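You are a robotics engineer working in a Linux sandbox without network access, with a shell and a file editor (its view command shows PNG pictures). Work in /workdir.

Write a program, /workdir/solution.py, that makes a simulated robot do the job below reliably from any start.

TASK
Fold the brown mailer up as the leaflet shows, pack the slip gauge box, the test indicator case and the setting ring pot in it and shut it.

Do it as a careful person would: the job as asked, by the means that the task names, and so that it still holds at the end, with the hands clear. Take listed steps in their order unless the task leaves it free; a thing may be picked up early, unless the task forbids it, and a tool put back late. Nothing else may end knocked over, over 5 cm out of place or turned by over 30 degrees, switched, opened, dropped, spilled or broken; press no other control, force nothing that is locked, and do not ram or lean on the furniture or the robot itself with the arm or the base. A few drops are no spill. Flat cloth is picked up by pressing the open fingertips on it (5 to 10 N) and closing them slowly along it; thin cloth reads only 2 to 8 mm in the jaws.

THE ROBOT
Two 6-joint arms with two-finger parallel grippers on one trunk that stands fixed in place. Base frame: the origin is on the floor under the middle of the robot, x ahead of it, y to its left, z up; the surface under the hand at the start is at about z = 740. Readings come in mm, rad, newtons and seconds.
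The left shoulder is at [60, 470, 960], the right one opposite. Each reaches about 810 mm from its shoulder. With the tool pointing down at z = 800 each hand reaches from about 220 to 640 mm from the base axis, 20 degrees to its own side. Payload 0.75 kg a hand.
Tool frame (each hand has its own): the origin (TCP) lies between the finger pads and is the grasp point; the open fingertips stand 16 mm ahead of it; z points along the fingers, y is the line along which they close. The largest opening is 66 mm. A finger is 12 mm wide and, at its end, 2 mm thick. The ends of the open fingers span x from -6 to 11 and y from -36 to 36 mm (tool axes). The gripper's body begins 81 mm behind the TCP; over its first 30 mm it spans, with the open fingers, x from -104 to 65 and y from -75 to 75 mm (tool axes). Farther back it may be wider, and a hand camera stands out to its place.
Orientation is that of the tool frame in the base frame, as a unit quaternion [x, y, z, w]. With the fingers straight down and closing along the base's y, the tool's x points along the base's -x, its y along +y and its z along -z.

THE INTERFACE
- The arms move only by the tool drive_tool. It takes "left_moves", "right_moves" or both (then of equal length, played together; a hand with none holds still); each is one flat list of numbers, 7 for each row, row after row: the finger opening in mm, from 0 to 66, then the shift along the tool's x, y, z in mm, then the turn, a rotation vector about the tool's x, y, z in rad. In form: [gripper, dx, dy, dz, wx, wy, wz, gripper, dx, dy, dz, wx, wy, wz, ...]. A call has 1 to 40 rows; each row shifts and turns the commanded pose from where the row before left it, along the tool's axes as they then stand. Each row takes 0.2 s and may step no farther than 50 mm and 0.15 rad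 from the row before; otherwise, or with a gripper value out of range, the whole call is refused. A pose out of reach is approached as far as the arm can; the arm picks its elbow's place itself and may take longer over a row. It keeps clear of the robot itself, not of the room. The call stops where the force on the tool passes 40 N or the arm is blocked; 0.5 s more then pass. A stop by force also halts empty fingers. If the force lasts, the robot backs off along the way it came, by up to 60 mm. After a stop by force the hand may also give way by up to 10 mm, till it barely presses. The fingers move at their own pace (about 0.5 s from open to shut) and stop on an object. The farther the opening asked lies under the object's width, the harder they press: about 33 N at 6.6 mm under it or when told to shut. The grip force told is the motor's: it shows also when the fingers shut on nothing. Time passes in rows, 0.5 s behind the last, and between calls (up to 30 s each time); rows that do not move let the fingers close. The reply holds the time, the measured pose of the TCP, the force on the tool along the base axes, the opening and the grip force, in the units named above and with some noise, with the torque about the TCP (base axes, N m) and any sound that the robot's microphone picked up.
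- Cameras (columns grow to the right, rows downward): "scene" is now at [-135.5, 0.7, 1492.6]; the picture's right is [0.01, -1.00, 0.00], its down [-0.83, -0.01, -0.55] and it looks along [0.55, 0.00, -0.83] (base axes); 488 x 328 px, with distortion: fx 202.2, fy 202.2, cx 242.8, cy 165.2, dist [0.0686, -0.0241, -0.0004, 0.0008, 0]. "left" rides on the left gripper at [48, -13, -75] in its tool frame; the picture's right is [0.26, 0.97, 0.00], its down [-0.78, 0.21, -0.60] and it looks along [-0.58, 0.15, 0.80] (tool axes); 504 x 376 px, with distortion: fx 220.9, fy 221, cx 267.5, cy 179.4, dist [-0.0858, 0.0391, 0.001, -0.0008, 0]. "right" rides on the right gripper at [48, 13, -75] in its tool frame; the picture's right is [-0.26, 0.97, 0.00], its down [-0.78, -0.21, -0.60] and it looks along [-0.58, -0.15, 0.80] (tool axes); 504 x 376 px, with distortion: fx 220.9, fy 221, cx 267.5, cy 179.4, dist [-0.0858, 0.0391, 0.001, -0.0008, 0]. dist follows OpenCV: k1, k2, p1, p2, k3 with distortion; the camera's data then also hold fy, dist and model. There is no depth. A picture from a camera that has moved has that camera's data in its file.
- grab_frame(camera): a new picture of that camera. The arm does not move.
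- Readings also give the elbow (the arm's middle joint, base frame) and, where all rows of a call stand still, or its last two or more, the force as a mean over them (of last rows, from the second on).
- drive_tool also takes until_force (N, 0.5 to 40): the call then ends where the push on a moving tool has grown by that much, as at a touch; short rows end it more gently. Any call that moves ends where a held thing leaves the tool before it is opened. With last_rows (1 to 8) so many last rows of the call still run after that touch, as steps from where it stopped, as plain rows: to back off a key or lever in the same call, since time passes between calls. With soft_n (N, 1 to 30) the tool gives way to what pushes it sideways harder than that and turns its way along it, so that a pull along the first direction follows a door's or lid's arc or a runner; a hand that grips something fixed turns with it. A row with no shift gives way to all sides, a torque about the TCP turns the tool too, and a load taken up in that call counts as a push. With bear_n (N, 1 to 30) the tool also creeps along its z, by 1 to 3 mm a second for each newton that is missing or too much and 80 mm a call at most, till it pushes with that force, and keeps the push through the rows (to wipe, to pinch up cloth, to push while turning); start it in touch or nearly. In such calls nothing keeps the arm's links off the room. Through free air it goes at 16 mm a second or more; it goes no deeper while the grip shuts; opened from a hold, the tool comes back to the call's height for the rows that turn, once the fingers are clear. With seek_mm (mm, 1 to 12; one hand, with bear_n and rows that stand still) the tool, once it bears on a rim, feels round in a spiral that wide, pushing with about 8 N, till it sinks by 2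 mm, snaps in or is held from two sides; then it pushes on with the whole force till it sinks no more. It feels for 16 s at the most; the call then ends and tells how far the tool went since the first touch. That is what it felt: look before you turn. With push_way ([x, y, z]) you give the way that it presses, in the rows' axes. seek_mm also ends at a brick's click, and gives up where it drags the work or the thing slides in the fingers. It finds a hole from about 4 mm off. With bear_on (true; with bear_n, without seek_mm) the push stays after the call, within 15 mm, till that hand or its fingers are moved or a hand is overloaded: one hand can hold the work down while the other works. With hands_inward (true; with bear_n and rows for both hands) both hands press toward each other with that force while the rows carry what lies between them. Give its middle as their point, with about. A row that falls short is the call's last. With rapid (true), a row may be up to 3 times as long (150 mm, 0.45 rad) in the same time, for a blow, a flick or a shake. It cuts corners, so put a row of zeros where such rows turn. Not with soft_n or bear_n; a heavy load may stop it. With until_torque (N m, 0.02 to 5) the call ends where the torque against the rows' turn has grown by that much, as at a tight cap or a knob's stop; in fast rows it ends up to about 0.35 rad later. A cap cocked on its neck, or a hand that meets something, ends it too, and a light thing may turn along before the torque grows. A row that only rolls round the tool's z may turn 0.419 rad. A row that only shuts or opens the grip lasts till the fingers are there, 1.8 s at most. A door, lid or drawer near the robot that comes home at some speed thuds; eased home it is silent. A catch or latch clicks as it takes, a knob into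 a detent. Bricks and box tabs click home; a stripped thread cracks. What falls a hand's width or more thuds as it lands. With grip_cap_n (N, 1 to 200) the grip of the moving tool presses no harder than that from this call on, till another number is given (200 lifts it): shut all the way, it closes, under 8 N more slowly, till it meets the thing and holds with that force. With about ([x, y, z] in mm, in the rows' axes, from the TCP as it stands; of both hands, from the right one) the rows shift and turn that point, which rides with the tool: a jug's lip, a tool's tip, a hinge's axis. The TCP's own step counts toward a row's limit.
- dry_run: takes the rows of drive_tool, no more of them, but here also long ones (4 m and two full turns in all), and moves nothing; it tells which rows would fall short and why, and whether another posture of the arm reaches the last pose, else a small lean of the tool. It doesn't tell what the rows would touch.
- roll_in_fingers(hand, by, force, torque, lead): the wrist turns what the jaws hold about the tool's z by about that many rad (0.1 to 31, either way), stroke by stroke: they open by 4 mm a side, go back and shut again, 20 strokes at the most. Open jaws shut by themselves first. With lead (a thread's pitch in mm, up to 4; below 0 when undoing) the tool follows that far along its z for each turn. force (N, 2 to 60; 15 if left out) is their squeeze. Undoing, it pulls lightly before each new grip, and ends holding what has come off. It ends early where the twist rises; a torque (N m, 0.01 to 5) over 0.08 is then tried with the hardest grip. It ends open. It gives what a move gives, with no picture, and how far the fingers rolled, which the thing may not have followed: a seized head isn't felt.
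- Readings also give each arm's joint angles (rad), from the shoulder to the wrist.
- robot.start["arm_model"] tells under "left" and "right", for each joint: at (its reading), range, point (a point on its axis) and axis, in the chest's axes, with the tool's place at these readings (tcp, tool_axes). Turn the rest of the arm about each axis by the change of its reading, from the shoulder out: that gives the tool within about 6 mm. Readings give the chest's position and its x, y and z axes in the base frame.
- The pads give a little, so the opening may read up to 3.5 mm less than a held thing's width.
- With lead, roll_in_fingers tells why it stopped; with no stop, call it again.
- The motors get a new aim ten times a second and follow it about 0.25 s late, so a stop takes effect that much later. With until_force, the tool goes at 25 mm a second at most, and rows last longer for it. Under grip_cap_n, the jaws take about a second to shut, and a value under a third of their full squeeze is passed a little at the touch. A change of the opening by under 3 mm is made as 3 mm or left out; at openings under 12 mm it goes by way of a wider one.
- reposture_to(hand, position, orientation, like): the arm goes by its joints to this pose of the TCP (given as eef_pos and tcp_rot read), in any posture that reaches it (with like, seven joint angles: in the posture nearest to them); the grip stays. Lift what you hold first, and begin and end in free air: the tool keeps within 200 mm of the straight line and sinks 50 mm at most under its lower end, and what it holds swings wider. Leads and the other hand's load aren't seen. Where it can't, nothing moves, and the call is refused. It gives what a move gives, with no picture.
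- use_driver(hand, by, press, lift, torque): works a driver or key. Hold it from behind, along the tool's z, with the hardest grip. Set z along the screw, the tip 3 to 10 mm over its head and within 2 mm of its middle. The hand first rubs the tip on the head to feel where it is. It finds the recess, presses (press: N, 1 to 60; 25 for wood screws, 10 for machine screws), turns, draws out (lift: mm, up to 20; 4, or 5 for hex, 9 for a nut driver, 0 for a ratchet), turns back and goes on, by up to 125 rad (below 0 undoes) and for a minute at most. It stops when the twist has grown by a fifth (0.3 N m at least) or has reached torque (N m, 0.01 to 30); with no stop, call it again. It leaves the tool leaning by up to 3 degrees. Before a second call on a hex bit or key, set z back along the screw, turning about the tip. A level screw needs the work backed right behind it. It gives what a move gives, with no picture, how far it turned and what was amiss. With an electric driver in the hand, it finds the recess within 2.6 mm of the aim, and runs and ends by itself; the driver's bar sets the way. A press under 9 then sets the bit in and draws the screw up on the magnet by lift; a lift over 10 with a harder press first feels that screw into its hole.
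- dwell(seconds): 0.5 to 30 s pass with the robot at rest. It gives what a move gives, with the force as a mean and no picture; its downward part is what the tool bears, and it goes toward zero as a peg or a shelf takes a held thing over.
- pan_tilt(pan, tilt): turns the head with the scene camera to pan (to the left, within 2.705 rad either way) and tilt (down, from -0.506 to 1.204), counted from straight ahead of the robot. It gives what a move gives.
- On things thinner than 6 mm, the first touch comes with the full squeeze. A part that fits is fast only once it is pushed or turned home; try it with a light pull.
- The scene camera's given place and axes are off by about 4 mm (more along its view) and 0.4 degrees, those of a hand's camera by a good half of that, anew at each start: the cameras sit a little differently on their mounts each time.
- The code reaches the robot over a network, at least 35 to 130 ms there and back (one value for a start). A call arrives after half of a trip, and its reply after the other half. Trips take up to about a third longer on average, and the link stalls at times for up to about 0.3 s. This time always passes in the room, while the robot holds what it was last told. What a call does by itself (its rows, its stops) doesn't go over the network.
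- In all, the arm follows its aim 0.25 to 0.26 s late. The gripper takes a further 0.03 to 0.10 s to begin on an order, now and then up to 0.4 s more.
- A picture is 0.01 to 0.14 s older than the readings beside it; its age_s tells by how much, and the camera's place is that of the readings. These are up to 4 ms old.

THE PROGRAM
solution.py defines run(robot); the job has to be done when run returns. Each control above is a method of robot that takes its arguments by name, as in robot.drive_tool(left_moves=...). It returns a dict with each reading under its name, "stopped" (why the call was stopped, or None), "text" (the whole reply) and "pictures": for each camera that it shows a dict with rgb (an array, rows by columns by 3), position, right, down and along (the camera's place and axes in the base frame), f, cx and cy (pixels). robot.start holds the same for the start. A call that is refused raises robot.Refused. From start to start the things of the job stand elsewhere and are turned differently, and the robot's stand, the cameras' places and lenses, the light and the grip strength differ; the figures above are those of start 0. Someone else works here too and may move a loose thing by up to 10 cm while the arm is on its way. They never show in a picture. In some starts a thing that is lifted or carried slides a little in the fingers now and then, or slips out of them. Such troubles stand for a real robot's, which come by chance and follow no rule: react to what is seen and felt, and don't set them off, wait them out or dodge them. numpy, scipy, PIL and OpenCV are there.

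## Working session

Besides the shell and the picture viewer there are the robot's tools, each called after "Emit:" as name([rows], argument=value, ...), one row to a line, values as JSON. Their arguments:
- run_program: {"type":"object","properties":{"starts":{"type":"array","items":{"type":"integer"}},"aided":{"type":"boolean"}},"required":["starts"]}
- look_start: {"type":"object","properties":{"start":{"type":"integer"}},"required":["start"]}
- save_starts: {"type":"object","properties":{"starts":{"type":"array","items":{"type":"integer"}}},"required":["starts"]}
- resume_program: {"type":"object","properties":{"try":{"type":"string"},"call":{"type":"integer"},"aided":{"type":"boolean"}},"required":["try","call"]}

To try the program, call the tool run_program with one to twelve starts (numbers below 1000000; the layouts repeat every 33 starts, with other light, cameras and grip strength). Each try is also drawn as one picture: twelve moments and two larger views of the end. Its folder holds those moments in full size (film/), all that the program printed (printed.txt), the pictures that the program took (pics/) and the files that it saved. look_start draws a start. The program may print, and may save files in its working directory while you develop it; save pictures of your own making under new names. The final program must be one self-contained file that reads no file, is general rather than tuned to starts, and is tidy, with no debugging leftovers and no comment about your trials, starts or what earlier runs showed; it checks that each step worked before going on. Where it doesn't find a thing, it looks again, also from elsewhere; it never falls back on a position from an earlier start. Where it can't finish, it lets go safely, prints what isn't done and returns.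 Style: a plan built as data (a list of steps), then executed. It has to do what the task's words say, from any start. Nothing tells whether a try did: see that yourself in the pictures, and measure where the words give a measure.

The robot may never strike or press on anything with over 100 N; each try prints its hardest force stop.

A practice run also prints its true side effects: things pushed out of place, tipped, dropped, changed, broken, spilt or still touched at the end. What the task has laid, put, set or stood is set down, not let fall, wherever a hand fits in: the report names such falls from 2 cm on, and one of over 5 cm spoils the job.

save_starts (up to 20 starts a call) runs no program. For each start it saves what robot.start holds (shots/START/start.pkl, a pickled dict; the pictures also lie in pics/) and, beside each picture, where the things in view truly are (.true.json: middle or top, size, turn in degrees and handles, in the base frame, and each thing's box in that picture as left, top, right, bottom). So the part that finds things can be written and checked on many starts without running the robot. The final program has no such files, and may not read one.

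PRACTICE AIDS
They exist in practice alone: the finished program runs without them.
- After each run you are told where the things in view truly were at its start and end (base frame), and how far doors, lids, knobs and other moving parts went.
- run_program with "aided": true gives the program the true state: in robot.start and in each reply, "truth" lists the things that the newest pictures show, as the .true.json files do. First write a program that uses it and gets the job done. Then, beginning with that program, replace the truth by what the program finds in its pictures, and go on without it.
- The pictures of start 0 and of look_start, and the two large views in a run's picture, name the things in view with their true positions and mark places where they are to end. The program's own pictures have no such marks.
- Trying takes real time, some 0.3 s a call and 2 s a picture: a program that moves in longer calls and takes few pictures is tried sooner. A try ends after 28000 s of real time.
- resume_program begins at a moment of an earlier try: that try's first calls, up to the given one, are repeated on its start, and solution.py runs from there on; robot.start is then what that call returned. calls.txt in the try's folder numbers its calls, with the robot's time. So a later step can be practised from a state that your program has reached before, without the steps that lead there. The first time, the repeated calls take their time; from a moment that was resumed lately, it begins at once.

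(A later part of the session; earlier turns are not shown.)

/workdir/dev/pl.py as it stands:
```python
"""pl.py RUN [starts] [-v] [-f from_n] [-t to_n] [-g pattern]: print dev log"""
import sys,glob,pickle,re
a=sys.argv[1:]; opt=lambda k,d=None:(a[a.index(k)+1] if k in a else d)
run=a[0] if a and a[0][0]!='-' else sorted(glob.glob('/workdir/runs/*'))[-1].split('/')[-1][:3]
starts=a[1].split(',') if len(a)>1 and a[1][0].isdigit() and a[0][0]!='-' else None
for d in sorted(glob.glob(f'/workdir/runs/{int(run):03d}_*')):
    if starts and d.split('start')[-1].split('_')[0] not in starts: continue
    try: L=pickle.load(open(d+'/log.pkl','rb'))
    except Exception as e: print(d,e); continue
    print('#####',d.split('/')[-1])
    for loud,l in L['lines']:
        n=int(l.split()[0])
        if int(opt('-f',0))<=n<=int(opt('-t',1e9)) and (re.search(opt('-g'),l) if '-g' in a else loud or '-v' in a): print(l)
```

Emit:
run_program(starts=[111,112,113,114,115,116,117,118,119,120,121], aided=false)

```text
start 111: the program ran to its end; ended at 1021 s after 579 calls; force stops 0; side effects: none; picture: runs/087_start111/film.png
truly, at the start (base frame, mm): brown mailer middle [368.0, -233.0, 741.0], turned -105.0 degrees; slip gauge box middle [490.0, 138.0, 754.0], turned -82.0 degrees; brown mailer inside top [372.0, -234.0, 743.0], turned -105.0 degrees; test indicator case middle [410.0, 133.0, 754.0], turned -91.0 degrees; setting ring pot middle [332.0, 128.0, 754.0], turned -86.0 degrees; outgoing tray middle [410.0, 133.0, 747.0], turned -86.0 degrees; red banana plug middle [502.0, 245.0, 746.0], turned -90.0 degrees; brown mailer front wall middle [288.0, -212.0, 741.0], turned to 0.0 degrees (shut 90.0, open 0.0); red banana plug middle [502.0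, 285.0, 746.0], turned -90.0 degrees; brown mailer back wall middle [448.0, -255.0, 741.0], turned to -0.0 degrees (shut 90.0, open 0.0); brown mailer right outer wall middle [335.0, -354.0, 741.0], turned to -0.0 degrees (shut 90.0, open 0.0); brown mailer left inner wall middle [416.0, -56.0, 741.0], turned to 0.0 degrees (shut 90.0, open 0.0); brown mailer right front ear middle [258.0, -327.0, 741.0], turned to -0.0 degrees (shut 90.0, open 0.0); brown mailer left outer wall middle [401.0, -113.0, 741.0], turned to -0.0 degrees (shut 90.0, open 0.0); brown mailer left front ear middle [321.0, -96.0, 741.0], turned to -0.0 degrees (shut 90.0, open 0.0); yellow banana plug middle [502.0, 330.0, 746.0], turned -90.0 degrees
truly, at the end (base frame, mm): brown mailer left wall top middle [393.0, 9.0, 795.0], turned to 80.4 degrees (shut 90.0, open 0.0); brown mailer right wall top middle [393.0, -182.0, 795.0], turned to 78.0 degrees (shut 90.0, open 0.0); brown mailer left lid wing middle [393.0, 1.0, 773.0], turned to 88.8 degrees (shut 90.0, open 0.0); brown mailer left outer wall middle [393.0, 12.0, 768.0], turned to 89.6 degrees (shut 90.0, open 0.0); brown mailer left inner wall middle [393.0, 5.0, 770.0], turned to 98.7 degrees (shut 90.0, open 0.0); brown mailer right lid wing middle [393.0, -174.0, 773.0], turned to 88.8 degrees (shut 90.0, open 0.0); brown mailer right inner wall middle [393.0, -178.0, 770.0], turned to 101.1 degrees (shut 90.0, open 0.0); brown mailer right outer wall middle [393.0, -185.0, 768.0], turned to 89.6 degrees (shut 90.0, open 0.0); brown mailer lid middle [394.0, -87.0, 792.0], turned to 91.5 degrees (shut 90.0, open 0.0); brown mailer front wall middle [336.0, -87.0, 768.0], turned to 89.4 degrees (shut 90.0, open 0.0); brown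 mailer tuck flap middle [339.0, -87.0, 767.0], turned to 88.0 degrees (shut 90.0, open 0.0); outgoing tray middle [409.0, 135.0, 747.0], turned -88.0 degrees; brown mailer back wall middle [449.0, -87.0, 768.0], turned to 90.9 degrees (shut 90.0, open 0.0); red banana plug middle [502.0, 245.0, 746.0], turned -90.0 degrees; red banana plug middle [502.0, 285.0, 746.0], turned -90.0 degrees; yellow banana plug middle [502.0, 330.0, 746.0], turned -90.0 degrees
truly, parts that move: brown mailer front wall turns from 90 (shut) to 0 (open) degrees: 0 at the start, 0 to 91.6 on the way, 89.4 at the end; brown mailer back wall turns from 90 (shut) to 0 (open) degrees: -0 at the start, -0 to 161 on the way, 90.9 at the end; brown mailer right outer wall turns from 90 (shut) to 0 (open) degrees: -0 at the start, -0 to 90.5 on the way, 89.6 at the end; brown mailer left inner wall turns from 90 (shut) to 0 (open) degrees: 0 at the start, 0 to 109.7 on the way, 98.7 at the end; brown mailer right front ear turns from 90 (shut) to 0 (open) degrees: -0 at the start, -0 to 150.4 on the way, 89.5 at the end; brown mailer left outer wall turns from 90 (shut) to 0 (open) degrees: -0 at the start, -0.1 to 90.5 on the way, 89.6 at the end; brown mailer left front ear turns from 90 (shut) to 0 (open) degrees: -0 at the start, -0 to 157.9 on the way, 89.5 at the end; brown mailer right wall top turns from 90 (shut) to 0 (open) degrees: 0 at the start, 0 to 80.3 on the way, 78 at the end

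start 112: the program ran to its end; ended at 1008 s after 592 calls; force stops 0; side effects: none; picture: runs/087_start112/film.png
truly, at the start (base frame, mm): brown mailer middle [417.0, -262.0, 741.0], turned -79.0 degrees; slip gauge box middle [415.0, 21.0, 754.0], turned -153.0 degrees; brown mailer inside top [421.0, -261.0, 743.0], turned -79.0 degrees; test indicator case middle [384.0, 94.0, 754.0], turned -162.0 degrees; setting ring pot middle [354.0, 166.0, 754.0], turned -157.0 degrees; brown mailer front wall middle [336.0, -278.0, 741.0], turned to 0.0 degrees (shut 90.0, open 0.0); brown mailer left front ear middle [313.0, -161.0, 741.0], turned to -0.0 degrees (shut 90.0, open 0.0); brown mailer left outer wall middle [393.0, -139.0, 741.0], turned to -0.0 degrees (shut 90.0, open 0.0); brown mailer left wall top middle [387.0, -110.0, 741.0], turned to 0.0 degrees (shut 90.0, open 0.0); brown mailer left inner wall middle [381.0, -81.0, 741.0], turned to 0.0 degrees (shut 90.0, open 0.0); brown mailer back wall middle [499.0, -245.0, 741.0], turned to -0.0 degrees (shut 90.0, open 0.0); brown mailer left back ear middle [474.0, -128.0, 741.0], turned to 0.0 degrees (shut 90.0, open 0.0); brown mailer right front ear middle [360.0, -395.0, 741.0], turned to -0.0 degrees (shut 90.0, open 0.0); brown mailer right outer wall middle [442.0, -384.0, 741.0], turned to -0.0 degrees (shut 90.0, open 0.0); outgoing tray middle [384.0, 94.0, 747.0], turned -157.0 degrees; brown mailer right wall top middle [447.0, -414.0, 741.0], turned to 0.0 degrees (shut 90.0, open 0.0)
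truly, at the end (base frame, mm): brown mailer left wall top middle [392.0, -94.0, 795.0], turned to 80.2 degrees (shut 90.0, open 0.0); brown mailer right wall top middle [392.0, -284.0, 795.0], turned to 79.6 degrees (shut 90.0, open 0.0); brown mailer left lid wing middle [392.0, -102.0, 773.0], turned to 88.8 degrees (shut 90.0, open 0.0); brown mailer left outer wall middle [392.0, -90.0, 768.0], turned to 89.6 degrees (shut 90.0, open 0.0); brown mailer left inner wall middle [392.0, -97.0, 770.0], turned to 98.9 degrees (shut 90.0, open 0.0); brown mailer right lid wing middle [392.0, -276.0, 773.0], turned to 88.8 degrees (shut 90.0, open 0.0); brown mailer right inner wall middle [392.0, -280.0, 770.0], turned to 99.6 degrees (shut 90.0, open 0.0); brown mailer right outer wall middle [392.0, -287.0, 768.0], turned to 89.6 degrees (shut 90.0, open 0.0); brown mailer lid middle [393.0, -189.0, 792.0], turned to 91.5 degrees (shut 90.0, open 0.0); brown mailer front wall middle [335.0, -189.0, 768.0], turned to 89.4 degrees (shut 90.0, open 0.0); brown mailer tuck flap middle [338.0, -189.0, 767.0], turned to 88.0 degrees (shut 90.0, open 0.0); brown mailer back wall middle [448.0, -189.0, 768.0], turned to 90.9 degrees (shut 90.0, open 0.0); outgoing tray middle [383.0, 105.0, 747.0], turned -157.0 degrees; red banana plug middle [552.0, 145.0, 746.0], turned -90.0 degrees; red banana plug middle [552.0, 185.0, 746.0], turned -90.0 degrees; yellow banana plug middle [552.0, 230.0, 746.0], turned -90.0 degrees
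truly, parts that move: brown mailer front wall turns from 90 (shut) to 0 (open) degrees: 0 at the start, 0 to 91 on the way, 89.4 at the end; brown mailer left front ear turns from 90 (shut) to 0 (open) degrees: -0 at the start, -0 to 156.5 on the way, 89.5 at the end; brown mailer left outer wall turns from 90 (shut) to 0 (open) degrees: -0 at the start, -0.1 to 90.5 on the way, 89.6 at the end; brown mailer left wall top turns from 90 (shut) to 0 (open) degrees: 0 at the start, -0.2 to 99 on the way, 80.2 at the end; brown mailer left inner wall turns from 90 (shut) to 0 (open) degrees: 0 at the start, 0 to 109.1 on the way, 98.9 at the end; brown mailer back wall turns from 90 (shut) to 0 (open) degrees: -0 at the start, -0 to 161.6 on the way, 90.9 at the end; brown mailer left back ear turns from 90 (shut) to 0 (open) degrees: 0 at the start, -76.2 to 153.2 on the way, 89.5 at the end; brown mailer right front ear turns from 90 (shut) to 0 (open) degrees: -0 at the start, -0 to 152.3 on the way, 89.5 at the end

start 113: the program ran to its end; ended at 1003 s after 563 calls; force stops 0; side effects: none; picture: runs/087_start113/film.png
truly, at the start (base frame, mm): brown mailer middle [339.0, -64.0, 741.0], turned -86.0 degrees; slip gauge box middle [423.0, 226.0, 754.0], turned 83.0 degrees; brown mailer inside top [343.0, -64.0, 743.0], turned -86.0 degrees; test indicator case middle [502.0, 211.0, 754.0], turned 74.0 degrees; setting ring pot middle [579.0, 197.0, 754.0], turned 79.0 degrees; brown mailer right outer wall middle [347.0, -189.0, 741.0], turned to -0.0 degrees (shut 90.0, open 0.0); brown mailer front wall middle [256.0, -69.0, 741.0], turned to 0.0 degrees (shut 90.0, open 0.0); outgoing tray middle [502.0, 211.0, 747.0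], turned 79.0 degrees; brown mailer back wall middle [422.0, -58.0, 741.0], turned to -0.0 degrees (shut 90.0, open 0.0); brown mailer right front ear middle [265.0, -189.0, 741.0], turned to -0.0 degrees (shut 90.0, open 0.0); brown mailer left inner wall middle [327.0, 120.0, 741.0], turned to 0.0 degrees (shut 90.0, open 0.0); brown mailer right wall top middle [349.0, -218.0, 741.0], turned to 0.0 degrees (shut 90.0, open 0.0); brown mailer right back ear middle [428.0, -178.0, 741.0], turned to 0.0 degrees (shut 90.0, open 0.0); brown mailer left wall top middle [328.0, 91.0, 741.0], turned to 0.0 degrees (shut 90.0, open 0.0); brown mailer right inner wall middle [351.0, -248.0, 741.0], turned to 0.0 degrees (shut 90.0, open 0.0); brown mailer left back ear middle [412.0, 61.0, 741.0], turned to 0.0 degrees (shut 90.0, open 0.0)
truly, at the end (base frame, mm): brown mailer right wall top middle [384.0, -108.0, 795.0], turned to 79.9 degrees (shut 90.0, open 0.0); brown mailer left wall top middle [393.0, 83.0, 795.0], turned to 79.2 degrees (shut 90.0, open 0.0); brown mailer right lid wing middle [385.0, -100.0, 773.0], turned to 88.8 degrees (shut 90.0, open 0.0); brown mailer left lid wing middle [393.0, 75.0, 773.0], turned to 88.8 degrees (shut 90.0, open 0.0); brown mailer right outer wall middle [384.0, -111.0, 768.0], turned to 89.6 degrees (shut 90.0, open 0.0); brown mailer right inner wall middle [384.0, -104.0, 770.0], turned to 99.2 degrees (shut 90.0, open 0.0); brown mailer left inner wall middle [393.0, 79.0, 770.0], turned to 99.9 degrees (shut 90.0, open 0.0); brown mailer left outer wall middle [393.0, 86.0, 768.0], turned to 89.6 degrees (shut 90.0, open 0.0); brown mailer lid middle [389.0, -13.0, 792.0], turned to 91.5 degrees (shut 90.0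, open 0.0); brown mailer front wall middle [332.0, -10.0, 768.0], turned to 89.4 degrees (shut 90.0, open 0.0); brown mailer tuck flap middle [335.0, -10.0, 767.0], turned to 88.0 degrees (shut 90.0, open 0.0); brown mailer back wall middle [445.0, -15.0, 768.0], turned to 90.9 degrees (shut 90.0, open 0.0); outgoing tray middle [496.0, 218.0, 747.0], turned 78.0 degrees; red banana plug middle [502.0, 345.0, 746.0], turned -90.0 degrees; red banana plug middle [502.0, 385.0, 746.0], turned -90.0 degrees; black banana plug middle [502.0, -425.0, 746.0], turned -90.0 degrees
truly, parts that move: brown mailer right outer wall turns from 90 (shut) to 0 (open) degrees: -0 at the start, -0.2 to 90.5 on the way, 89.6 at the end; brown mailer front wall turns from 90 (shut) to 0 (open) degrees: 0 at the start, 0 to 90.8 on the way, 89.4 at the end; brown mailer back wall turns from 90 (shut) to 0 (open) degrees: -0 at the start, -0 to 161.1 on the way, 90.9 at the end; brown mailer right front ear turns from 90 (shut) to 0 (open) degrees: -0 at the start, -0 to 153.9 on the way, 89.5 at the end; brown mailer left inner wall turns from 90 (shut) to 0 (open) degrees: 0 at the start, 0 to 111.1 on the way, 99.9 at the end; brown mailer right wall top turns from 90 (shut) to 0 (open) degrees: 0 at the start, -0.1 to 98.8 on the way, 79.9 at the end; brown mailer right back ear turns from 90 (shut) to 0 (open) degrees: 0 at the start, -74.5 to 152.8 on the way, 89.5 at the end; brown mailer left wall top turns from 90 (shut) to 0 (open) degrees: 0 at the start, -0.3 to 98.1 on the way, 79.2 at the end

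start 114: the program ran to its end; ended at 980 s after 572 calls; force stops 0; side effects: none; picture: runs/087_start114/film.png
truly, at the start (base frame, mm): brown mailer middle [479.0, -287.0, 741.0], turned -108.0 degrees; slip gauge box middle [408.0, 169.0, 754.0], turned 24.0 degrees; brown mailer inside top [483.0, -289.0, 743.0], turned -108.0 degrees; test indicator case middle [436.0, 94.0, 754.0], turned 15.0 degrees; setting ring pot middle [463.0, 21.0, 754.0], turned 20.0 degrees; brown mailer front wall middle [400.0, -262.0, 741.0], turned to 0.0 degrees (shut 90.0, open 0.0); brown mailer left front ear middle [438.0, -148.0, 741.0], turned to -0.0 degrees (shut 90.0, open 0.0); brown mailer right front ear middle [365.0, -376.0, 741.0], turned to -0.0 degrees (shut 90.0, open 0.0); brown mailer left outer wall middle [517.0, -168.0, 741.0], turned to -0.0 degrees (shut 90.0, open 0.0); brown mailer left wall top middle [526.0, -140.0, 741.0], turned to 0.0 degrees (shut 90.0, open 0.0); brown mailer right outer wall middle [441.0, -406.0, 741.0], turned to -0.0 degrees (shut 90.0, open 0.0); brown mailer left inner wall middle [535.0, -112.0, 741.0], turned to 0.0 degrees (shut 90.0, open 0.0); brown mailer back wall middle [558.0, -313.0, 741.0], turned to -0.0 degrees (shut 90.0, open 0.0); brown mailer right wall top middle [432.0, -435.0, 741.0], turned to 0.0 degrees (shut 90.0, open 0.0); outgoing tray middle [436.0, 94.0, 747.0], turned 20.0 degrees; brown mailer left back ear middle [593.0, -198.0, 741.0], turned to 0.0 degrees (shut 90.0, open 0.0)
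truly, at the end (base frame, mm): brown mailer left wall top middle [367.0, -90.0, 795.0], turned to 79.4 degrees (shut 90.0, open 0.0); brown mailer right wall top middle [383.0, -280.0, 795.0], turned to 79.6 degrees (shut 90.0, open 0.0); brown mailer left lid wing middle [368.0, -98.0, 773.0], turned to 88.8 degrees (shut 90.0, open 0.0); brown mailer left outer wall middle [367.0, -87.0, 768.0], turned to 89.6 degrees (shut 90.0, open 0.0); brown mailer left inner wall middle [367.0, -94.0, 770.0], turned to 99.7 degrees (shut 90.0, open 0.0); brown mailer right lid wing middle [383.0, -272.0, 773.0], turned to 88.8 degrees (shut 90.0, open 0.0); brown mailer right inner wall middle [383.0, -276.0, 770.0], turned to 99.5 degrees (shut 90.0, open 0.0); brown mailer right outer wall middle [384.0, -283.0, 768.0], turned to 89.6 degrees (shut 90.0, open 0.0); brown mailer lid middle [376.0, -185.0, 792.0], turned to 91.4 degrees (shut 90.0, open 0.0); brown mailer front wall middle [319.0, -190.0, 768.0], turned to 89.4 degrees (shut 90.0, open 0.0); brown mailer tuck flap middle [322.0, -189.0, 767.0], turned to 88.0 degrees (shut 90.0, open 0.0); brown mailer back wall middle [431.0, -180.0, 768.0], turned to 90.9 degrees (shut 90.0, open 0.0); outgoing tray middle [436.0, 110.0, 747.0], turned 22.0 degrees; red banana plug middle [602.0, 145.0, 746.0], turned -90.0 degrees; red banana plug middle [602.0, 185.0, 746.0], turned -90.0 degrees; yellow banana plug middle [602.0, 230.0, 746.0], turned -90.0 degrees
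truly, parts that move: brown mailer front wall turns from 90 (shut) to 0 (open) degrees: 0 at the start, 0 to 91.4 on the way, 89.4 at the end; brown mailer left front ear turns from 90 (shut) to 0 (open) degrees: -0 at the start, -0 to 153.9 on the way, 89.5 at the end; brown mailer right front ear turns from 90 (shut) to 0 (open) degrees: -0 at the start, -0 to 155.1 on the way, 89.5 at the end; brown mailer left outer wall turns from 90 (shut) to 0 (open) degrees: -0 at the start, -0 to 90.5 on the way, 89.6 at the end; brown mailer left wall top turns from 90 (shut) to 0 (open) degrees: 0 at the start, -0.3 to 98 on the way, 79.4 at the end; brown mailer right outer wall turns from 90 (shut) to 0 (open) degrees: -0 at the start, -0 to 90.5 on the way, 89.6 at the end; brown mailer left inner wall turns from 90 (shut) to 0 (open) degrees: 0 at the start, 0 to 110.8 on the way, 99.7 at the end; brown mailer back wall turns from 90 (shut) to 0 (open) degrees: -0 at the start, -0 to 161.4 on the way, 90.9 at the end

start 115: the program ran to its end; ended at 931 s after 558 calls; force stops 0; side effects: parcel tray was pushed out of place; picture: runs/087_start115/film.png
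truly, at the start (base frame, mm): brown mailer middle [321.0, -134.0, 741.0], turned -90.0 degrees; slip gauge box middle [490.0, 184.0, 754.0], turned -77.0 degrees; brown mailer inside top [325.0, -134.0, 743.0], turned -90.0 degrees; test indicator case middle [411.0, 172.0, 754.0], turned -86.0 degrees; setting ring pot middle [334.0, 160.0, 754.0], turned -81.0 degrees; outgoing tray middle [411.0, 172.0, 747.0], turned -81.0 degrees; red banana plug middle [502.0, 295.0, 746.0], turned -90.0 degrees; brown mailer left inner wall middle [319.0, 50.0, 741.0], turned to 0.0 degrees (shut 90.0, open 0.0); red banana plug middle [502.0, 335.0, 746.0], turned -90.0 degrees; brown mailer left wall top middle [319.0, 20.0, 741.0], turned to 0.0 degrees (shut 90.0, open 0.0); brown mailer front wall middle [238.0, -135.0, 741.0], turned to 0.0 degrees (shut 90.0, open 0.0); yellow banana plug middle [502.0, 380.0, 746.0], turned -90.0 degrees; brown mailer left outer wall middle [320.0, -9.0, 741.0], turned to -0.0 degrees (shut 90.0, open 0.0); brown mailer left back ear middle [401.0, -14.0, 741.0], turned to 0.0 degrees (shut 90.0, open 0.0); brown mailer left front ear middle [238.0, -15.0, 741.0], turned to -0.0 degrees (shut 90.0, open 0.0); brown mailer right front ear middle [240.0, -255.0, 741.0], turned to -0.0 degrees (shut 90.0, open 0.0)
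truly, at the end (base frame, mm): brown mailer middle [393.0, -11.0, 741.0], turned -90.0 degrees; slip gauge box middle [396.0, -63.0, 753.0], turned -179.0 degrees; brown mailer inside top [397.0, -11.0, 743.0], turned -90.0 degrees; test indicator case middle [396.0, 39.0, 753.0], turned 179.0 degrees; setting ring pot middle [447.0, 111.0, 750.0], turned -166.0 degrees; brown mailer right lid wing middle [451.0, -117.0, 851.0], turned to -0.1 degrees (shut 90.0, open 0.0); brown mailer left lid wing middle [450.0, 95.0, 851.0], turned to 0.1 degrees (shut 90.0, open 0.0); brown mailer tuck flap middle [450.0, -11.0, 927.0], turned to 1.2 degrees (shut 90.0, open 0.0); brown mailer right wall top middle [394.0, -106.0, 795.0], turned to 79.3 degrees (shut 90.0, open 0.0); brown mailer left wall top middle [393.0, 84.0, 795.0], turned to 80.1 degrees (shut 90.0, open 0.0); brown mailer lid middle [450.0, -11.0, 849.0], turned to 0.4 degrees (shut 90.0, open 0.0); brown mailer right inner wall middle [394.0, -102.0, 770.0], turned to 99.8 degrees (shut 90.0, open 0.0); brown mailer right front ear middle [362.0, -106.0, 767.0], turned to 89.5 degrees (shut 90.0, open 0.0); brown mailer right outer wall middle [394.0, -109.0, 768.0], turned to 89.6 degrees (shut 90.0, open 0.0); brown mailer left inner wall middle [393.0, 80.0, 770.0], turned to 99.0 degrees (shut 90.0, open 0.0); brown mailer left outer wall middle [393.0, 88.0, 768.0], turned to 89.5 degrees (shut 90.0, open 0.0)
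truly, parts that move: brown mailer left inner wall turns from 90 (shut) to 0 (open) degrees: 0 at the start, 0 to 110.4 on the way, 99 at the end; brown mailer left wall top turns from 90 (shut) to 0 (open) degrees: 0 at the start, -0.3 to 98.9 on the way, 80.1 at the end; brown mailer front wall turns from 90 (shut) to 0 (open) degrees: 0 at the start, 0 to 91.4 on the way, 89.7 at the end; brown mailer left outer wall turns from 90 (shut) to 0 (open) degrees: -0 at the start, -0 to 90.5 on the way, 89.5 at the end; brown mailer left back ear turns from 90 (shut) to 0 (open) degrees: 0 at the start, -75.5 to 149.2 on the way, 89.5 at the end; brown mailer left front ear turns from 90 (shut) to 0 (open) degrees: -0 at the start, -0 to 157.2 on the way, 89.5 at the end; brown mailer right front ear turns from 90 (shut) to 0 (open) degrees: -0 at the start, -0 to 154.5 on the way, 89.5 at the end; brown mailer back wall turns from 90 (shut) to 0 (open) degrees: -0 at the start, -0 to 161.4 on the way, 89.4 at the end

start 116: the program ran to its end; ended at 988 s after 584 calls; force stops 0; side effects: none; picture: runs/087_start116/film.png
truly, at the start (base frame, mm): brown mailer middle [426.0, -152.0, 741.0], turned -106.0 degrees; slip gauge box middle [486.0, 132.0, 754.0], turned -87.0 degrees; brown mailer inside top [429.0, -153.0, 743.0], turned -106.0 degrees; test indicator case middle [406.0, 133.0, 754.0], turned -96.0 degrees; setting ring pot middle [328.0, 134.0, 754.0], turned -91.0 degrees; brown mailer front wall middle [346.0, -129.0, 741.0], turned to 0.0 degrees (shut 90.0, open 0.0); brown mailer right front ear middle [314.0, -244.0, 741.0], turned to -0.0 degrees (shut 90.0, open 0.0); outgoing tray middle [405.0, 134.0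, 747.0], turned -91.0 degrees; brown mailer left front ear middle [380.0, -14.0, 741.0], turned to -0.0 degrees (shut 90.0, open 0.0); brown mailer right outer wall middle [391.0, -272.0, 741.0], turned to -0.0 degrees (shut 90.0, open 0.0); brown mailer left outer wall middle [460.0, -32.0, 741.0], turned to -0.0 degrees (shut 90.0, open 0.0); brown mailer right wall top middle [382.0, -301.0, 741.0], turned to 0.0 degrees (shut 90.0, open 0.0); brown mailer back wall middle [505.0, -175.0, 741.0], turned to -0.0 degrees (shut 90.0, open 0.0); brown mailer left wall top middle [469.0, -3.0, 741.0], turned to 0.0 degrees (shut 90.0, open 0.0); brown mailer right inner wall middle [374.0, -329.0, 741.0], turned to 0.0 degrees (shut 90.0, open 0.0); brown mailer right back ear middle [471.0, -290.0, 741.0], turned to 0.0 degrees (shut 90.0, open 0.0)
truly, at the end (base frame, mm): brown mailer left wall top middle [391.0, 13.0, 795.0], turned to 80.7 degrees (shut 90.0, open 0.0); brown mailer right wall top middle [392.0, -178.0, 795.0], turned to 80.2 degrees (shut 90.0, open 0.0); brown mailer left lid wing middle [391.0, 5.0, 773.0], turned to 88.8 degrees (shut 90.0, open 0.0); brown mailer left outer wall middle [391.0, 16.0, 768.0], turned to 89.5 degrees (shut 90.0, open 0.0); brown mailer left inner wall middle [391.0, 9.0, 770.0], turned to 98.4 degrees (shut 90.0, open 0.0); brown mailer right lid wing middle [392.0, -170.0, 773.0], turned to 88.8 degrees (shut 90.0, open 0.0); brown mailer right inner wall middle [392.0, -174.0, 770.0], turned to 98.9 degrees (shut 90.0, open 0.0); brown mailer right outer wall middle [392.0, -181.0, 768.0], turned to 89.6 degrees (shut 90.0, open 0.0); brown mailer lid middle [392.0, -82.0, 792.0], turned to 91.4 degrees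 (shut 90.0, open 0.0); outgoing tray middle [410.0, 132.0, 747.0], turned -91.0 degrees; brown mailer front wall middle [335.0, -83.0, 768.0], turned to 89.4 degrees (shut 90.0, open 0.0); brown mailer tuck flap middle [338.0, -83.0, 767.0], turned to 88.1 degrees (shut 90.0, open 0.0); brown mailer back wall middle [448.0, -82.0, 768.0], turned to 91.0 degrees (shut 90.0, open 0.0); red banana plug middle [552.0, 245.0, 746.0], turned -90.0 degrees; red banana plug middle [552.0, 285.0, 746.0], turned -90.0 degrees; yellow banana plug middle [552.0, 330.0, 746.0], turned -90.0 degrees
truly, parts that move: brown mailer front wall turns from 90 (shut) to 0 (open) degrees: 0 at the start, 0 to 90.7 on the way, 89.4 at the end; brown mailer right front ear turns from 90 (shut) to 0 (open) degrees: -0 at the start, -0 to 152.8 on the way, 89.5 at the end; brown mailer left front ear turns from 90 (shut) to 0 (open) degrees: -0 at the start, -0 to 156.2 on the way, 89.5 at the end; brown mailer right outer wall turns from 90 (shut) to 0 (open) degrees: -0 at the start, -0 to 90.5 on the way, 89.6 at the end; brown mailer left outer wall turns from 90 (shut) to 0 (open) degrees: -0 at the start, -0.2 to 90.5 on the way, 89.5 at the end; brown mailer right wall top turns from 90 (shut) to 0 (open) degrees: 0 at the start, 0 to 98.8 on the way, 80.2 at the end; brown mailer back wall turns from 90 (shut) to 0 (open) degrees: -0 at the start, -0 to 160.8 on the way, 91 at the end; brown mailer left wall top turns from 90 (shut) to 0 (open) degrees: 0 at the start, -0.3 to 99 on the way, 80.7 at the end

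start 117: the program ran to its end; ended at 1011 s after 586 calls; force stops 0; side effects: none; picture: runs/087_start117/film.png
truly, at the start (base frame, mm): brown mailer middle [430.0, -257.0, 741.0], turned -90.0 degrees; slip gauge box middle [524.0, 93.0, 754.0], turned -84.0 degrees; brown mailer inside top [434.0, -257.0, 743.0], turned -90.0 degrees; test indicator case middle [445.0, 90.0, 754.0], turned -93.0 degrees; setting ring pot middle [367.0, 86.0, 754.0], turned -88.0 degrees; brown mailer right outer wall middle [431.0, -382.0, 741.0], turned to -0.0 degrees (shut 90.0, open 0.0); brown mailer front wall middle [348.0, -257.0, 741.0], turned to 0.0 degrees (shut 90.0, open 0.0); brown mailer right front ear middle [349.0, -377.0, 741.0], turned to -0.0 degrees (shut 90.0, open 0.0); brown mailer right wall top middle [431.0, -412.0, 741.0], turned to 0.0 degrees (shut 90.0, open 0.0); brown mailer back wall middle [514.0, -257.0, 741.0], turned to -0.0 degrees (shut 90.0, open 0.0); brown mailer right back ear middle [512.0, -377.0, 741.0], turned to 0.0 degrees (shut 90.0, open 0.0); brown mailer right inner wall middle [431.0, -442.0, 741.0], turned to 0.0 degrees (shut 90.0, open 0.0); brown mailer left outer wall middle [430.0, -132.0, 741.0], turned to -0.0 degrees (shut 90.0, open 0.0); brown mailer lid middle [595.0, -257.0, 741.0], turned to -0.0 degrees (shut 90.0, open 0.0); brown mailer right lid wing middle [596.0, -364.0, 741.0], turned to 0.0 degrees (shut 90.0, open 0.0); brown mailer left front ear middle [349.0, -138.0, 741.0], turned to -0.0 degrees (shut 90.0, open 0.0)
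truly, at the end (base frame, mm): brown mailer left wall top middle [381.0, -32.0, 795.0], turned to 80.8 degrees (shut 90.0, open 0.0); brown mailer right wall top middle [380.0, -222.0, 795.0], turned to 79.9 degrees (shut 90.0, open 0.0); brown mailer left lid wing middle [381.0, -40.0, 773.0], turned to 88.8 degrees (shut 90.0, open 0.0); brown mailer left outer wall middle [381.0, -28.0, 768.0], turned to 89.5 degrees (shut 90.0, open 0.0); brown mailer left inner wall middle [381.0, -36.0, 770.0], turned to 98.3 degrees (shut 90.0, open 0.0); brown mailer right lid wing middle [380.0, -214.0, 773.0], turned to 88.8 degrees (shut 90.0, open 0.0); brown mailer right inner wall middle [380.0, -218.0, 770.0], turned to 99.3 degrees (shut 90.0, open 0.0); brown mailer right outer wall middle [379.0, -225.0, 768.0], turned to 89.6 degrees (shut 90.0, open 0.0); brown mailer lid middle [381.0, -127.0, 792.0], turned to 91.4 degrees (shut 90.0, open 0.0); brown mailer front wall middle [324.0, -126.0, 768.0], turned to 89.4 degrees (shut 90.0, open 0.0); brown mailer tuck flap middle [327.0, -126.0, 767.0], turned to 88.0 degrees (shut 90.0, open 0.0); outgoing tray middle [440.0, 85.0, 747.0], turned -91.0 degrees; brown mailer back wall middle [436.0, -127.0, 768.0], turned to 90.9 degrees (shut 90.0, open 0.0); red banana plug middle [552.0, 195.0, 746.0], turned -90.0 degrees; red banana plug middle [552.0, 235.0, 746.0], turned -90.0 degrees; yellow banana plug middle [552.0, 280.0, 746.0], turned -90.0 degrees
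truly, parts that move: brown mailer right outer wall turns from 90 (shut) to 0 (open) degrees: -0 at the start, -0 to 90.5 on the way, 89.6 at the end; brown mailer front wall turns from 90 (shut) to 0 (open) degrees: 0 at the start, 0 to 91.6 on the way, 89.4 at the end; brown mailer right front ear turns from 90 (shut) to 0 (open) degrees: -0 at the start, -0 to 150.5 on the way, 89.5 at the end; brown mailer right wall top turns from 90 (shut) to 0 (open) degrees: 0 at the start, 0 to 98.7 on the way, 79.9 at the end; brown mailer back wall turns from 90 (shut) to 0 (open) degrees: -0 at the start, -0 to 160.5 on the way, 90.9 at the end; brown mailer right back ear turns from 90 (shut) to 0 (open) degrees: 0 at the start, -40 to 155.2 on the way, 89.5 at the end; brown mailer right inner wall turns from 90 (shut) to 0 (open) degrees: 0 at the start, 0 to 109.6 on the way, 99.3 at the end; brown mailer left outer wall turns from 90 (shut) to 0 (open) degrees: -0 at the start, -0.1 to 90.5 on the way, 89.5 at the end

start 118: the program ran to its end; ended at 1008 s after 578 calls; force stops 0; side effects: none; picture: runs/087_start118/film.png
truly, at the start (base frame, mm): brown mailer middle [340.0, -209.0, 741.0], turned -82.0 degrees; slip gauge box middle [582.0, 121.0, 754.0], turned -96.0 degrees; brown mailer inside top [344.0, -208.0, 743.0], turned -82.0 degrees; test indicator case middle [503.0, 135.0, 754.0], turned -105.0 degrees; setting ring pot middle [426.0, 149.0, 754.0], turned -100.0 degrees; brown mailer left outer wall middle [324.0, -85.0, 741.0], turned to -0.0 degrees (shut 90.0, open 0.0); brown mailer front wall middle [258.0, -220.0, 741.0], turned to 0.0 degrees (shut 90.0, open 0.0); brown mailer left front ear middle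 [243.0, -101.0, 741.0], turned to -0.0 degrees (shut 90.0, open 0.0); brown mailer left wall top middle [320.0, -55.0, 741.0], turned to 0.0 degrees (shut 90.0, open 0.0); brown mailer back wall middle [423.0, -198.0, 741.0], turned to -0.0 degrees (shut 90.0, open 0.0); brown mailer left back ear middle [405.0, -79.0, 741.0], turned to 0.0 degrees (shut 90.0, open 0.0); brown mailer left inner wall middle [316.0, -26.0, 741.0], turned to 0.0 degrees (shut 90.0, open 0.0); brown mailer right outer wall middle [357.0, -333.0, 741.0], turned to -0.0 degrees (shut 90.0, open 0.0); brown mailer right front ear middle [275.0, -338.0, 741.0], turned to -0.0 degrees (shut 90.0, open 0.0); outgoing tray middle [503.0, 135.0, 747.0], turned -100.0 degrees; brown mailer lid middle [503.0, -187.0, 741.0], turned to -0.0 degrees (shut 90.0, open 0.0)
truly, at the end (base frame, mm): brown mailer left wall top middle [391.0, -5.0, 795.0], turned to 79.6 degrees (shut 90.0, open 0.0); brown mailer right wall top middle [392.0, -195.0, 795.0], turned to 80.0 degrees (shut 90.0, open 0.0); brown mailer left lid wing middle [391.0, -13.0, 773.0], turned to 88.8 degrees (shut 90.0, open 0.0); brown mailer left outer wall middle [391.0, -1.0, 768.0], turned to 89.6 degrees (shut 90.0, open 0.0); brown mailer left inner wall middle [391.0, -9.0, 770.0], turned to 99.5 degrees (shut 90.0, open 0.0); brown mailer right lid wing middle [392.0, -187.0, 773.0], turned to 88.8 degrees (shut 90.0, open 0.0); brown mailer right inner wall middle [392.0, -191.0, 770.0], turned to 99.1 degrees (shut 90.0, open 0.0); brown mailer right outer wall middle [392.0, -198.0, 768.0], turned to 89.6 degrees (shut 90.0, open 0.0); brown mailer lid middle [392.0, -100.0, 792.0], turned to 91.5 degrees (shut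 90.0, open 0.0); brown mailer front wall middle [334.0, -100.0, 768.0], turned to 89.4 degrees (shut 90.0, open 0.0); brown mailer tuck flap middle [338.0, -100.0, 767.0], turned to 88.0 degrees (shut 90.0, open 0.0); brown mailer back wall middle [447.0, -100.0, 768.0], turned to 90.9 degrees (shut 90.0, open 0.0); outgoing tray middle [507.0, 136.0, 747.0], turned -101.0 degrees; red banana plug middle [552.0, 295.0, 746.0], turned -90.0 degrees; black banana plug middle [552.0, -475.0, 746.0], turned -90.0 degrees; red banana plug middle [552.0, 335.0, 746.0], turned -90.0 degrees
truly, parts that move: brown mailer left outer wall turns from 90 (shut) to 0 (open) degrees: -0 at the start, -0 to 90.5 on the way, 89.6 at the end; brown mailer front wall turns from 90 (shut) to 0 (open) degrees: 0 at the start, 0 to 91.2 on the way, 89.4 at the end; brown mailer left front ear turns from 90 (shut) to 0 (open) degrees: -0 at the start, -0 to 155.6 on the way, 89.5 at the end; brown mailer left wall top turns from 90 (shut) to 0 (open) degrees: 0 at the start, -0.3 to 99.2 on the way, 79.6 at the end; brown mailer back wall turns from 90 (shut) to 0 (open) degrees: -0 at the start, -0 to 161.5 on the way, 90.9 at the end; brown mailer left back ear turns from 90 (shut) to 0 (open) degrees: 0 at the start, -75.8 to 146.7 on the way, 89.5 at the end; brown mailer left inner wall turns from 90 (shut) to 0 (open) degrees: 0 at the start, 0 to 110.5 on the way, 99.5 at the end; brown mailer right outer wall turns from 90 (shut) to 0 (open) degrees: -0 at the start, -0.1 to 90.5 on the way, 89.6 at the end

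start 119: the program ran to its end; ended at 987 s after 576 calls; force stops 0; side effects: none; picture: runs/087_start119/film.png
truly, at the start (base frame, mm): brown mailer middle [463.0, -188.0, 741.0], turned -122.0 degrees; slip gauge box middle [469.0, 209.0, 754.0], turned -27.0 degrees; brown mailer inside top [466.0, -190.0, 743.0], turned -122.0 degrees; test indicator case middle [427.0, 140.0, 754.0], turned -36.0 degrees; setting ring pot middle [387.0, 74.0, 754.0], turned -31.0 degrees; brown mailer right front ear middle [331.0, -247.0, 741.0], turned to -0.0 degrees (shut 90.0, open 0.0); brown mailer front wall middle [392.0, -144.0, 741.0], turned to 0.0 degrees (shut 90.0, open 0.0); outgoing tray middle [427.0, 140.0, 747.0], turned -31.0 degrees; brown mailer right outer wall middle [397.0, -294.0, 741.0], turned to -0.0 degrees (shut 90.0, open 0.0); brown mailer right wall top middle [382.0, -319.0, 741.0], turned to 0.0 degrees (shut 90.0, open 0.0); brown mailer right inner wall middle [366.0, -344.0, 741.0], turned to 0.0 degrees (shut 90.0, open 0.0); brown mailer right back ear middle [470.0, -332.0, 741.0], turned to 0.0 degrees (shut 90.0, open 0.0); brown mailer back wall middle [534.0, -231.0, 741.0], turned to -0.0 degrees (shut 90.0, open 0.0); brown mailer left front ear middle [456.0, -43.0, 741.0], turned to -0.0 degrees (shut 90.0, open 0.0); brown mailer left outer wall middle [528.0, -81.0, 741.0], turned to -0.0 degrees (shut 90.0, open 0.0); brown mailer left wall top middle [544.0, -56.0, 741.0], turned to 0.0 degrees (shut 90.0, open 0.0)
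truly, at the end (base frame, mm): brown mailer left wall top middle [386.0, -51.0, 795.0], turned to 79.8 degrees (shut 90.0, open 0.0); brown mailer right wall top middle [385.0, -241.0, 795.0], turned to 80.0 degrees (shut 90.0, open 0.0); brown mailer left lid wing middle [386.0, -59.0, 773.0], turned to 88.8 degrees (shut 90.0, open 0.0); brown mailer right lid wing middle [385.0, -234.0, 773.0], turned to 88.8 degrees (shut 90.0, open 0.0); brown mailer left outer wall middle [386.0, -48.0, 768.0], turned to 89.6 degrees (shut 90.0, open 0.0); brown mailer left inner wall middle [386.0, -55.0, 770.0], turned to 99.3 degrees (shut 90.0, open 0.0); brown mailer right inner wall middle [385.0, -238.0, 770.0], turned to 99.1 degrees (shut 90.0, open 0.0); brown mailer right outer wall middle [385.0, -245.0, 768.0], turned to 89.6 degrees (shut 90.0, open 0.0); brown mailer lid middle [386.0, -146.0, 792.0], turned to 91.5 degrees (shut 90.0, open 0.0); brown mailer front wall middle [329.0, -146.0, 768.0], turned to 89.4 degrees (shut 90.0, open 0.0); brown mailer tuck flap middle [332.0, -146.0, 767.0], turned to 88.0 degrees (shut 90.0, open 0.0); brown mailer back wall middle [441.0, -146.0, 768.0], turned to 90.9 degrees (shut 90.0, open 0.0); outgoing tray middle [429.0, 144.0, 747.0], turned -32.0 degrees; red banana plug middle [602.0, 195.0, 746.0], turned -90.0 degrees; red banana plug middle [602.0, 235.0, 746.0], turned -90.0 degrees; yellow banana plug middle [602.0, 280.0, 746.0], turned -90.0 degrees
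truly, parts that move: brown mailer right front ear turns from 90 (shut) to 0 (open) degrees: -0 at the start, -0 to 150.1 on the way, 89.5 at the end; brown mailer front wall turns from 90 (shut) to 0 (open) degrees: 0 at the start, 0 to 91.4 on the way, 89.4 at the end; brown mailer right outer wall turns from 90 (shut) to 0 (open) degrees: -0 at the start, -0.1 to 90.5 on the way, 89.6 at the end; brown mailer right wall top turns from 90 (shut) to 0 (open) degrees: 0 at the start, 0 to 99.1 on the way, 80 at the end; brown mailer right inner wall turns from 90 (shut) to 0 (open) degrees: 0 at the start, 0 to 110 on the way, 99.1 at the end; brown mailer right back ear turns from 90 (shut) to 0 (open) degrees: 0 at the start, -43.1 to 153.6 on the way, 89.5 at the end; brown mailer back wall turns from 90 (shut) to 0 (open) degrees: -0 at the start, -0 to 161.7 on the way, 90.9 at the end; brown mailer left front ear turns from 90 (shut) to 0 (open) degrees: -0 at the start, -0 to 157.6 on the way, 89.5 at the end

start 120: the program ran to its end; ended at 1092 s after 591 calls; force stops 0; side effects: none; picture: runs/087_start120/film.png
truly, at the start (base frame, mm): brown mailer middle [348.0, -287.0, 741.0], turned -95.0 degrees; slip gauge box middle [551.0, 62.0, 754.0], turned -86.0 degrees; brown mailer inside top [352.0, -288.0, 743.0], turned -95.0 degrees; test indicator case middle [471.0, 62.0, 754.0], turned -95.0 degrees; setting ring pot middle [393.0, 62.0, 754.0], turned -90.0 degrees; brown mailer left inner wall middle [363.0, -104.0, 741.0], turned to 0.0 degrees (shut 90.0, open 0.0); outgoing tray middle [471.0, 62.0, 747.0], turned -90.0 degrees; brown mailer left wall top middle [361.0, -133.0, 741.0], turned to 0.0 degrees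 (shut 90.0, open 0.0); brown mailer front wall middle [265.0, -280.0, 741.0], turned to 0.0 degrees (shut 90.0, open 0.0); brown mailer back wall middle [431.0, -294.0, 741.0], turned to -0.0 degrees (shut 90.0, open 0.0); brown mailer left outer wall middle [358.0, -163.0, 741.0], turned to -0.0 degrees (shut 90.0, open 0.0); brown mailer right outer wall middle [337.0, -412.0, 741.0], turned to -0.0 degrees (shut 90.0, open 0.0); brown mailer left front ear middle [276.0, -161.0, 741.0], turned to -0.0 degrees (shut 90.0, open 0.0); brown mailer right front ear middle [256.0, -400.0, 741.0], turned to -0.0 degrees (shut 90.0, open 0.0); brown mailer right back ear middle [419.0, -413.0, 741.0], turned to 0.0 degrees (shut 90.0, open 0.0); brown mailer right wall top middle [335.0, -442.0, 741.0], turned to 0.0 degrees (shut 90.0, open 0.0)
truly, at the end (base frame, mm): brown mailer left wall top middle [384.0, -56.0, 795.0], turned to 80.2 degrees (shut 90.0, open 0.0); brown mailer right wall top middle [386.0, -246.0, 795.0], turned to 80.7 degrees (shut 90.0, open 0.0); brown mailer left lid wing middle [384.0, -64.0, 773.0], turned to 88.8 degrees (shut 90.0, open 0.0); brown mailer left outer wall middle [383.0, -53.0, 768.0], turned to 89.6 degrees (shut 90.0, open 0.0); brown mailer left inner wall middle [384.0, -60.0, 770.0], turned to 98.9 degrees (shut 90.0, open 0.0); brown mailer right lid wing middle [386.0, -238.0, 773.0], turned to 88.8 degrees (shut 90.0, open 0.0); brown mailer right inner wall middle [386.0, -242.0, 770.0], turned to 98.4 degrees (shut 90.0, open 0.0); brown mailer right outer wall middle [386.0, -250.0, 768.0], turned to 89.5 degrees (shut 90.0, open 0.0); brown mailer lid middle [386.0, -151.0, 792.0], turned to 91.5 degrees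 (shut 90.0, open 0.0); brown mailer front wall middle [328.0, -152.0, 768.0], turned to 89.4 degrees (shut 90.0, open 0.0); brown mailer tuck flap middle [331.0, -152.0, 767.0], turned to 88.0 degrees (shut 90.0, open 0.0); brown mailer back wall middle [441.0, -150.0, 768.0], turned to 90.9 degrees (shut 90.0, open 0.0); outgoing tray middle [468.0, 57.0, 747.0], turned -92.0 degrees; red banana plug middle [502.0, 195.0, 746.0], turned -90.0 degrees; red banana plug middle [502.0, 235.0, 746.0], turned -90.0 degrees; yellow banana plug middle [502.0, 280.0, 746.0], turned -90.0 degrees
truly, parts that move: brown mailer left inner wall turns from 90 (shut) to 0 (open) degrees: 0 at the start, 0 to 109.8 on the way, 98.9 at the end; brown mailer left wall top turns from 90 (shut) to 0 (open) degrees: 0 at the start, -0.3 to 99 on the way, 80.2 at the end; brown mailer front wall turns from 90 (shut) to 0 (open) degrees: 0 at the start, 0 to 90.5 on the way, 89.4 at the end; brown mailer back wall turns from 90 (shut) to 0 (open) degrees: -0 at the start, -0 to 161.5 on the way, 90.9 at the end; brown mailer left outer wall turns from 90 (shut) to 0 (open) degrees: -0 at the start, -0 to 90.5 on the way, 89.6 at the end; brown mailer right outer wall turns from 90 (shut) to 0 (open) degrees: -0 at the start, -0 to 90.5 on the way, 89.5 at the end; brown mailer left front ear turns from 90 (shut) to 0 (open) degrees: -0 at the start, -0 to 159.9 on the way, 89.5 at the end; brown mailer right front ear turns from 90 (shut) to 0 (open) degrees: -0 at the start, -0 to 149.3 on the way, 89.5 at the end

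start 121: the program ran to its end; ended at 1016 s after 585 calls; force stops 0; side effects: none; picture: runs/087_start121/film.png
truly, at the start (base frame, mm): brown mailer middle [364.0, -213.0, 741.0], turned -79.0 degrees; slip gauge box middle [428.0, 125.0, 754.0], turned 100.0 degrees; brown mailer inside top [368.0, -212.0, 743.0], turned -79.0 degrees; test indicator case middle [508.0, 134.0, 754.0], turned 91.0 degrees; setting ring pot middle [585.0, 143.0, 754.0], turned 96.0 degrees; brown mailer left outer wall middle [341.0, -90.0, 741.0], turned to -0.0 degrees (shut 90.0, open 0.0); brown mailer left front ear middle [262.0, -110.0, 741.0], turned to -0.0 degrees (shut 90.0, open 0.0); brown mailer front wall middle [283.0, -228.0, 741.0], turned to 0.0 degrees (shut 90.0, open 0.0); brown mailer left inner wall middle [330.0, -32.0, 741.0], turned to 0.0 degrees (shut 90.0, open 0.0); brown mailer left wall top middle [335.0, -60.0, 741.0], turned to 0.0 degrees (shut 90.0, open 0.0); brown mailer left back ear middle [422.0, -80.0, 741.0], turned to 0.0 degrees (shut 90.0, open 0.0); brown mailer back wall middle [446.0, -197.0, 741.0], turned to -0.0 degrees (shut 90.0, open 0.0); outgoing tray middle [508.0, 134.0, 747.0], turned 96.0 degrees; brown mailer right front ear middle [306.0, -345.0, 741.0], turned to -0.0 degrees (shut 90.0, open 0.0); brown mailer right outer wall middle [387.0, -336.0, 741.0], turned to -0.0 degrees (shut 90.0, open 0.0); brown mailer left lid wing middle [507.0, -78.0, 741.0], turned to 0.0 degrees (shut 90.0, open 0.0)
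truly, at the end (base frame, mm): brown mailer left wall top middle [386.0, 8.0, 795.0], turned to 79.7 degrees (shut 90.0, open 0.0); brown mailer right wall top middle [387.0, -182.0, 795.0], turned to 79.8 degrees (shut 90.0, open 0.0); brown mailer left lid wing middle [387.0, 0.0, 773.0], turned to 88.8 degrees (shut 90.0, open 0.0); brown mailer left outer wall middle [386.0, 11.0, 768.0], turned to 89.6 degrees (shut 90.0, open 0.0); brown mailer left inner wall middle [386.0, 4.0, 770.0], turned to 99.4 degrees (shut 90.0, open 0.0); brown mailer right lid wing middle [387.0, -174.0, 773.0], turned to 88.8 degrees (shut 90.0, open 0.0); brown mailer right inner wall middle [387.0, -178.0, 770.0], turned to 99.3 degrees (shut 90.0, open 0.0); brown mailer right outer wall middle [387.0, -186.0, 768.0], turned to 89.6 degrees (shut 90.0, open 0.0); brown mailer lid middle [387.0, -87.0, 792.0], turned to 91.5 degrees (shut 90.0, open 0.0); brown mailer front wall middle [330.0, -87.0, 768.0], turned to 89.4 degrees (shut 90.0, open 0.0); brown mailer tuck flap middle [333.0, -87.0, 767.0], turned to 88.0 degrees (shut 90.0, open 0.0); brown mailer back wall middle [443.0, -87.0, 768.0], turned to 90.9 degrees (shut 90.0, open 0.0); outgoing tray middle [507.0, 134.0, 747.0], turned 93.0 degrees; red banana plug middle [552.0, 245.0, 746.0], turned -90.0 degrees; red banana plug middle [552.0, 285.0, 746.0], turned -90.0 degrees; yellow banana plug middle [552.0, 330.0, 746.0], turned -90.0 degrees
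truly, parts that move: brown mailer left outer wall turns from 90 (shut) to 0 (open) degrees: -0 at the start, -0.1 to 90.5 on the way, 89.6 at the end; brown mailer left front ear turns from 90 (shut) to 0 (open) degrees: -0 at the start, -0 to 156.2 on the way, 89.5 at the end; brown mailer front wall turns from 90 (shut) to 0 (open) degrees: 0 at the start, 0 to 91.4 on the way, 89.4 at the end; brown mailer left inner wall turns from 90 (shut) to 0 (open) degrees: 0 at the start, 0 to 110.9 on the way, 99.4 at the end; brown mailer left wall top turns from 90 (shut) to 0 (open) degrees: 0 at the start, -0.3 to 98.7 on the way, 79.7 at the end; brown mailer left back ear turns from 90 (shut) to 0 (open) degrees: 0 at the start, -76.1 to 154.2 on the way, 89.5 at the end; brown mailer back wall turns from 90 (shut) to 0 (open) degrees: -0 at the start, -0 to 161.5 on the way, 90.9 at the end; brown mailer right front ear turns from 90 (shut) to 0 (open) degrees: -0 at the start, -0 to 152.9 on the way, 89.5 at the end
```

```bash
cd /workdir; python3 dev/pl.py 087 -g '!!|Trace|==.* [1-9] t=' | grep -v "slide the blank between the hands [1-3] " | cut -c1-220; python3 dev/pl.py 087 115 -v -f 455 | cut -c1-170
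```

```text
##### 087_start111
579 !! The mailer is folded, packed and shut.
##### 087_start112
592 !! The mailer is folded, packed and shut.
##### 087_start113
563 !! The mailer is folded, packed and shut.
##### 087_start114
572 !! The mailer is folded, packed and shut.
##### 087_start115
452 !! pack the setting ring pot: stopped in row 18 (left hand): the held thing left the tool
466 == pack the setting ring pot 1 t=802
483 !! pack the setting ring pot: the setting ring pot is not between the fingers
495 == pack the setting ring pot 2 t=843
513 !! pack the setting ring pot: stopped in row 3 (left hand): the held thing left the tool
527 == pack the setting ring pot 3 t=888
544 !! pack the setting ring pot: the setting ring pot is not between the fingers
558 !! Stopped (pack the setting ring pot). Not done: pack the setting ring pot; slide the tray aside; crease the tuck flap; fold the wings in and lower the lid; shut the lid; clear the tray's place; slide the tray back
##### 087_start116
584 !! The mailer is folded, packed and shut.
##### 087_start117
586 !! The mailer is folded, packed and shut.
##### 087_start118
578 !! The mailer is folded, packed and shut.
##### 087_start119
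576 !! The mailer is folded, packed and shut.
##### 087_start120
591 !! The mailer is folded, packed and shut.
##### 087_start121
585 !! The mailer is folded, packed and shut.
##### 087_start115
466 look [394.7 -12.5 -90.1] err [ 0.4  0.2 -0. ] [89. 91. 85.]  | err 
466 == pack the setting ring pot 1 t=802
470 found sett [497.7 418.    0. ] 0.26 None None
473 found sett [370.3 151.5   0. ] 0.11 None None
476 found sett [369.8 145.8   0. ] 0.49 None None
476 grasp (300, 0) 11
479 found sett [368.5 143.1   0. ] 0.53 None None
479 grasp (270, 0) 10
483 !! pack the setting ring pot: the setting ring pot is not between the fingers
483  trouble l -157,-25,13 e-1,1,-1 F-0,0,1 g0.0 box0,0,-0 tNone 
483  trouble r 548,-66,278 e0,-2,-2 F0,2,-1 g65.9 box0,0,-0 tNone 
495 look [394.3 -12.6 -90.1] err [-0.3 -0.1  0. ] [90. 92. 88.]  | err 
495 == pack the setting ring pot 2 t=843
499 found sett [497.7 418.    0. ] 0.27 None None
502 found sett [427.3 155.4   0. ] 0.19 None None
505 found sett [427.  149.7   0. ] 0.43 None None
505 grasp (300, -15) 6
508 found sett [422.3 144.4   0. ] 0.51 None None
508 grasp (300, -15) 6
512  grip l -156,31,15 e1,3,1 F0,0,3 g39.2 box0,0,0 tNone 
513 !! pack the setting ring pot: stopped in row 3 (left hand): the held thing left the tool
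513  trouble l -156,29,59 e0,0,0 F0,0,-2 g0.0 box0,0,0 tNone 
513  trouble r 549,-66,280 e0,0,0 F1,1,0 g65.9 box0,0,0 tNone 
527 look [394.3 -12.5 -90.1] err [ 0.   0.1 -0. ] [90. 92. 88.]  | err 
527 == pack the setting ring pot 3 t=888
531 found sett [497.7 417.3   0. ] 0.28 None None
534 found sett [443.3 149.5   0. ] 0.15 None None
537 found sett [441.  141.8   0. ] 0.45 None None
537 grasp (270, -15) 7
540 found sett [437.  138.4   0. ] 0.49 None None
540 grasp (270, -15) 6
544 !! pack the setting ring pot: the setting ring pot is not between the fingers
544  trouble l -147,45,17 e4,3,3 F1,0,1 g0.0 box0,0,-0 tNone 
544  trouble r 547,-65,278 e-0,-1,-2 F-1,0,-0 g65.9 box0,0,-0 tNone 
556 look [394.3 -13.1 -90.2] err [-0.1 -0.6 -0.1] [89. 90. 88.]  | err 
558 !! Stopped (pack the setting ring pot). Not done: pack the setting ring pot; slide the tray aside; crease the tuck flap; fold the wings in and lower the lid; shut the
558 real 950 s, cpu 23 s, pics 148
```

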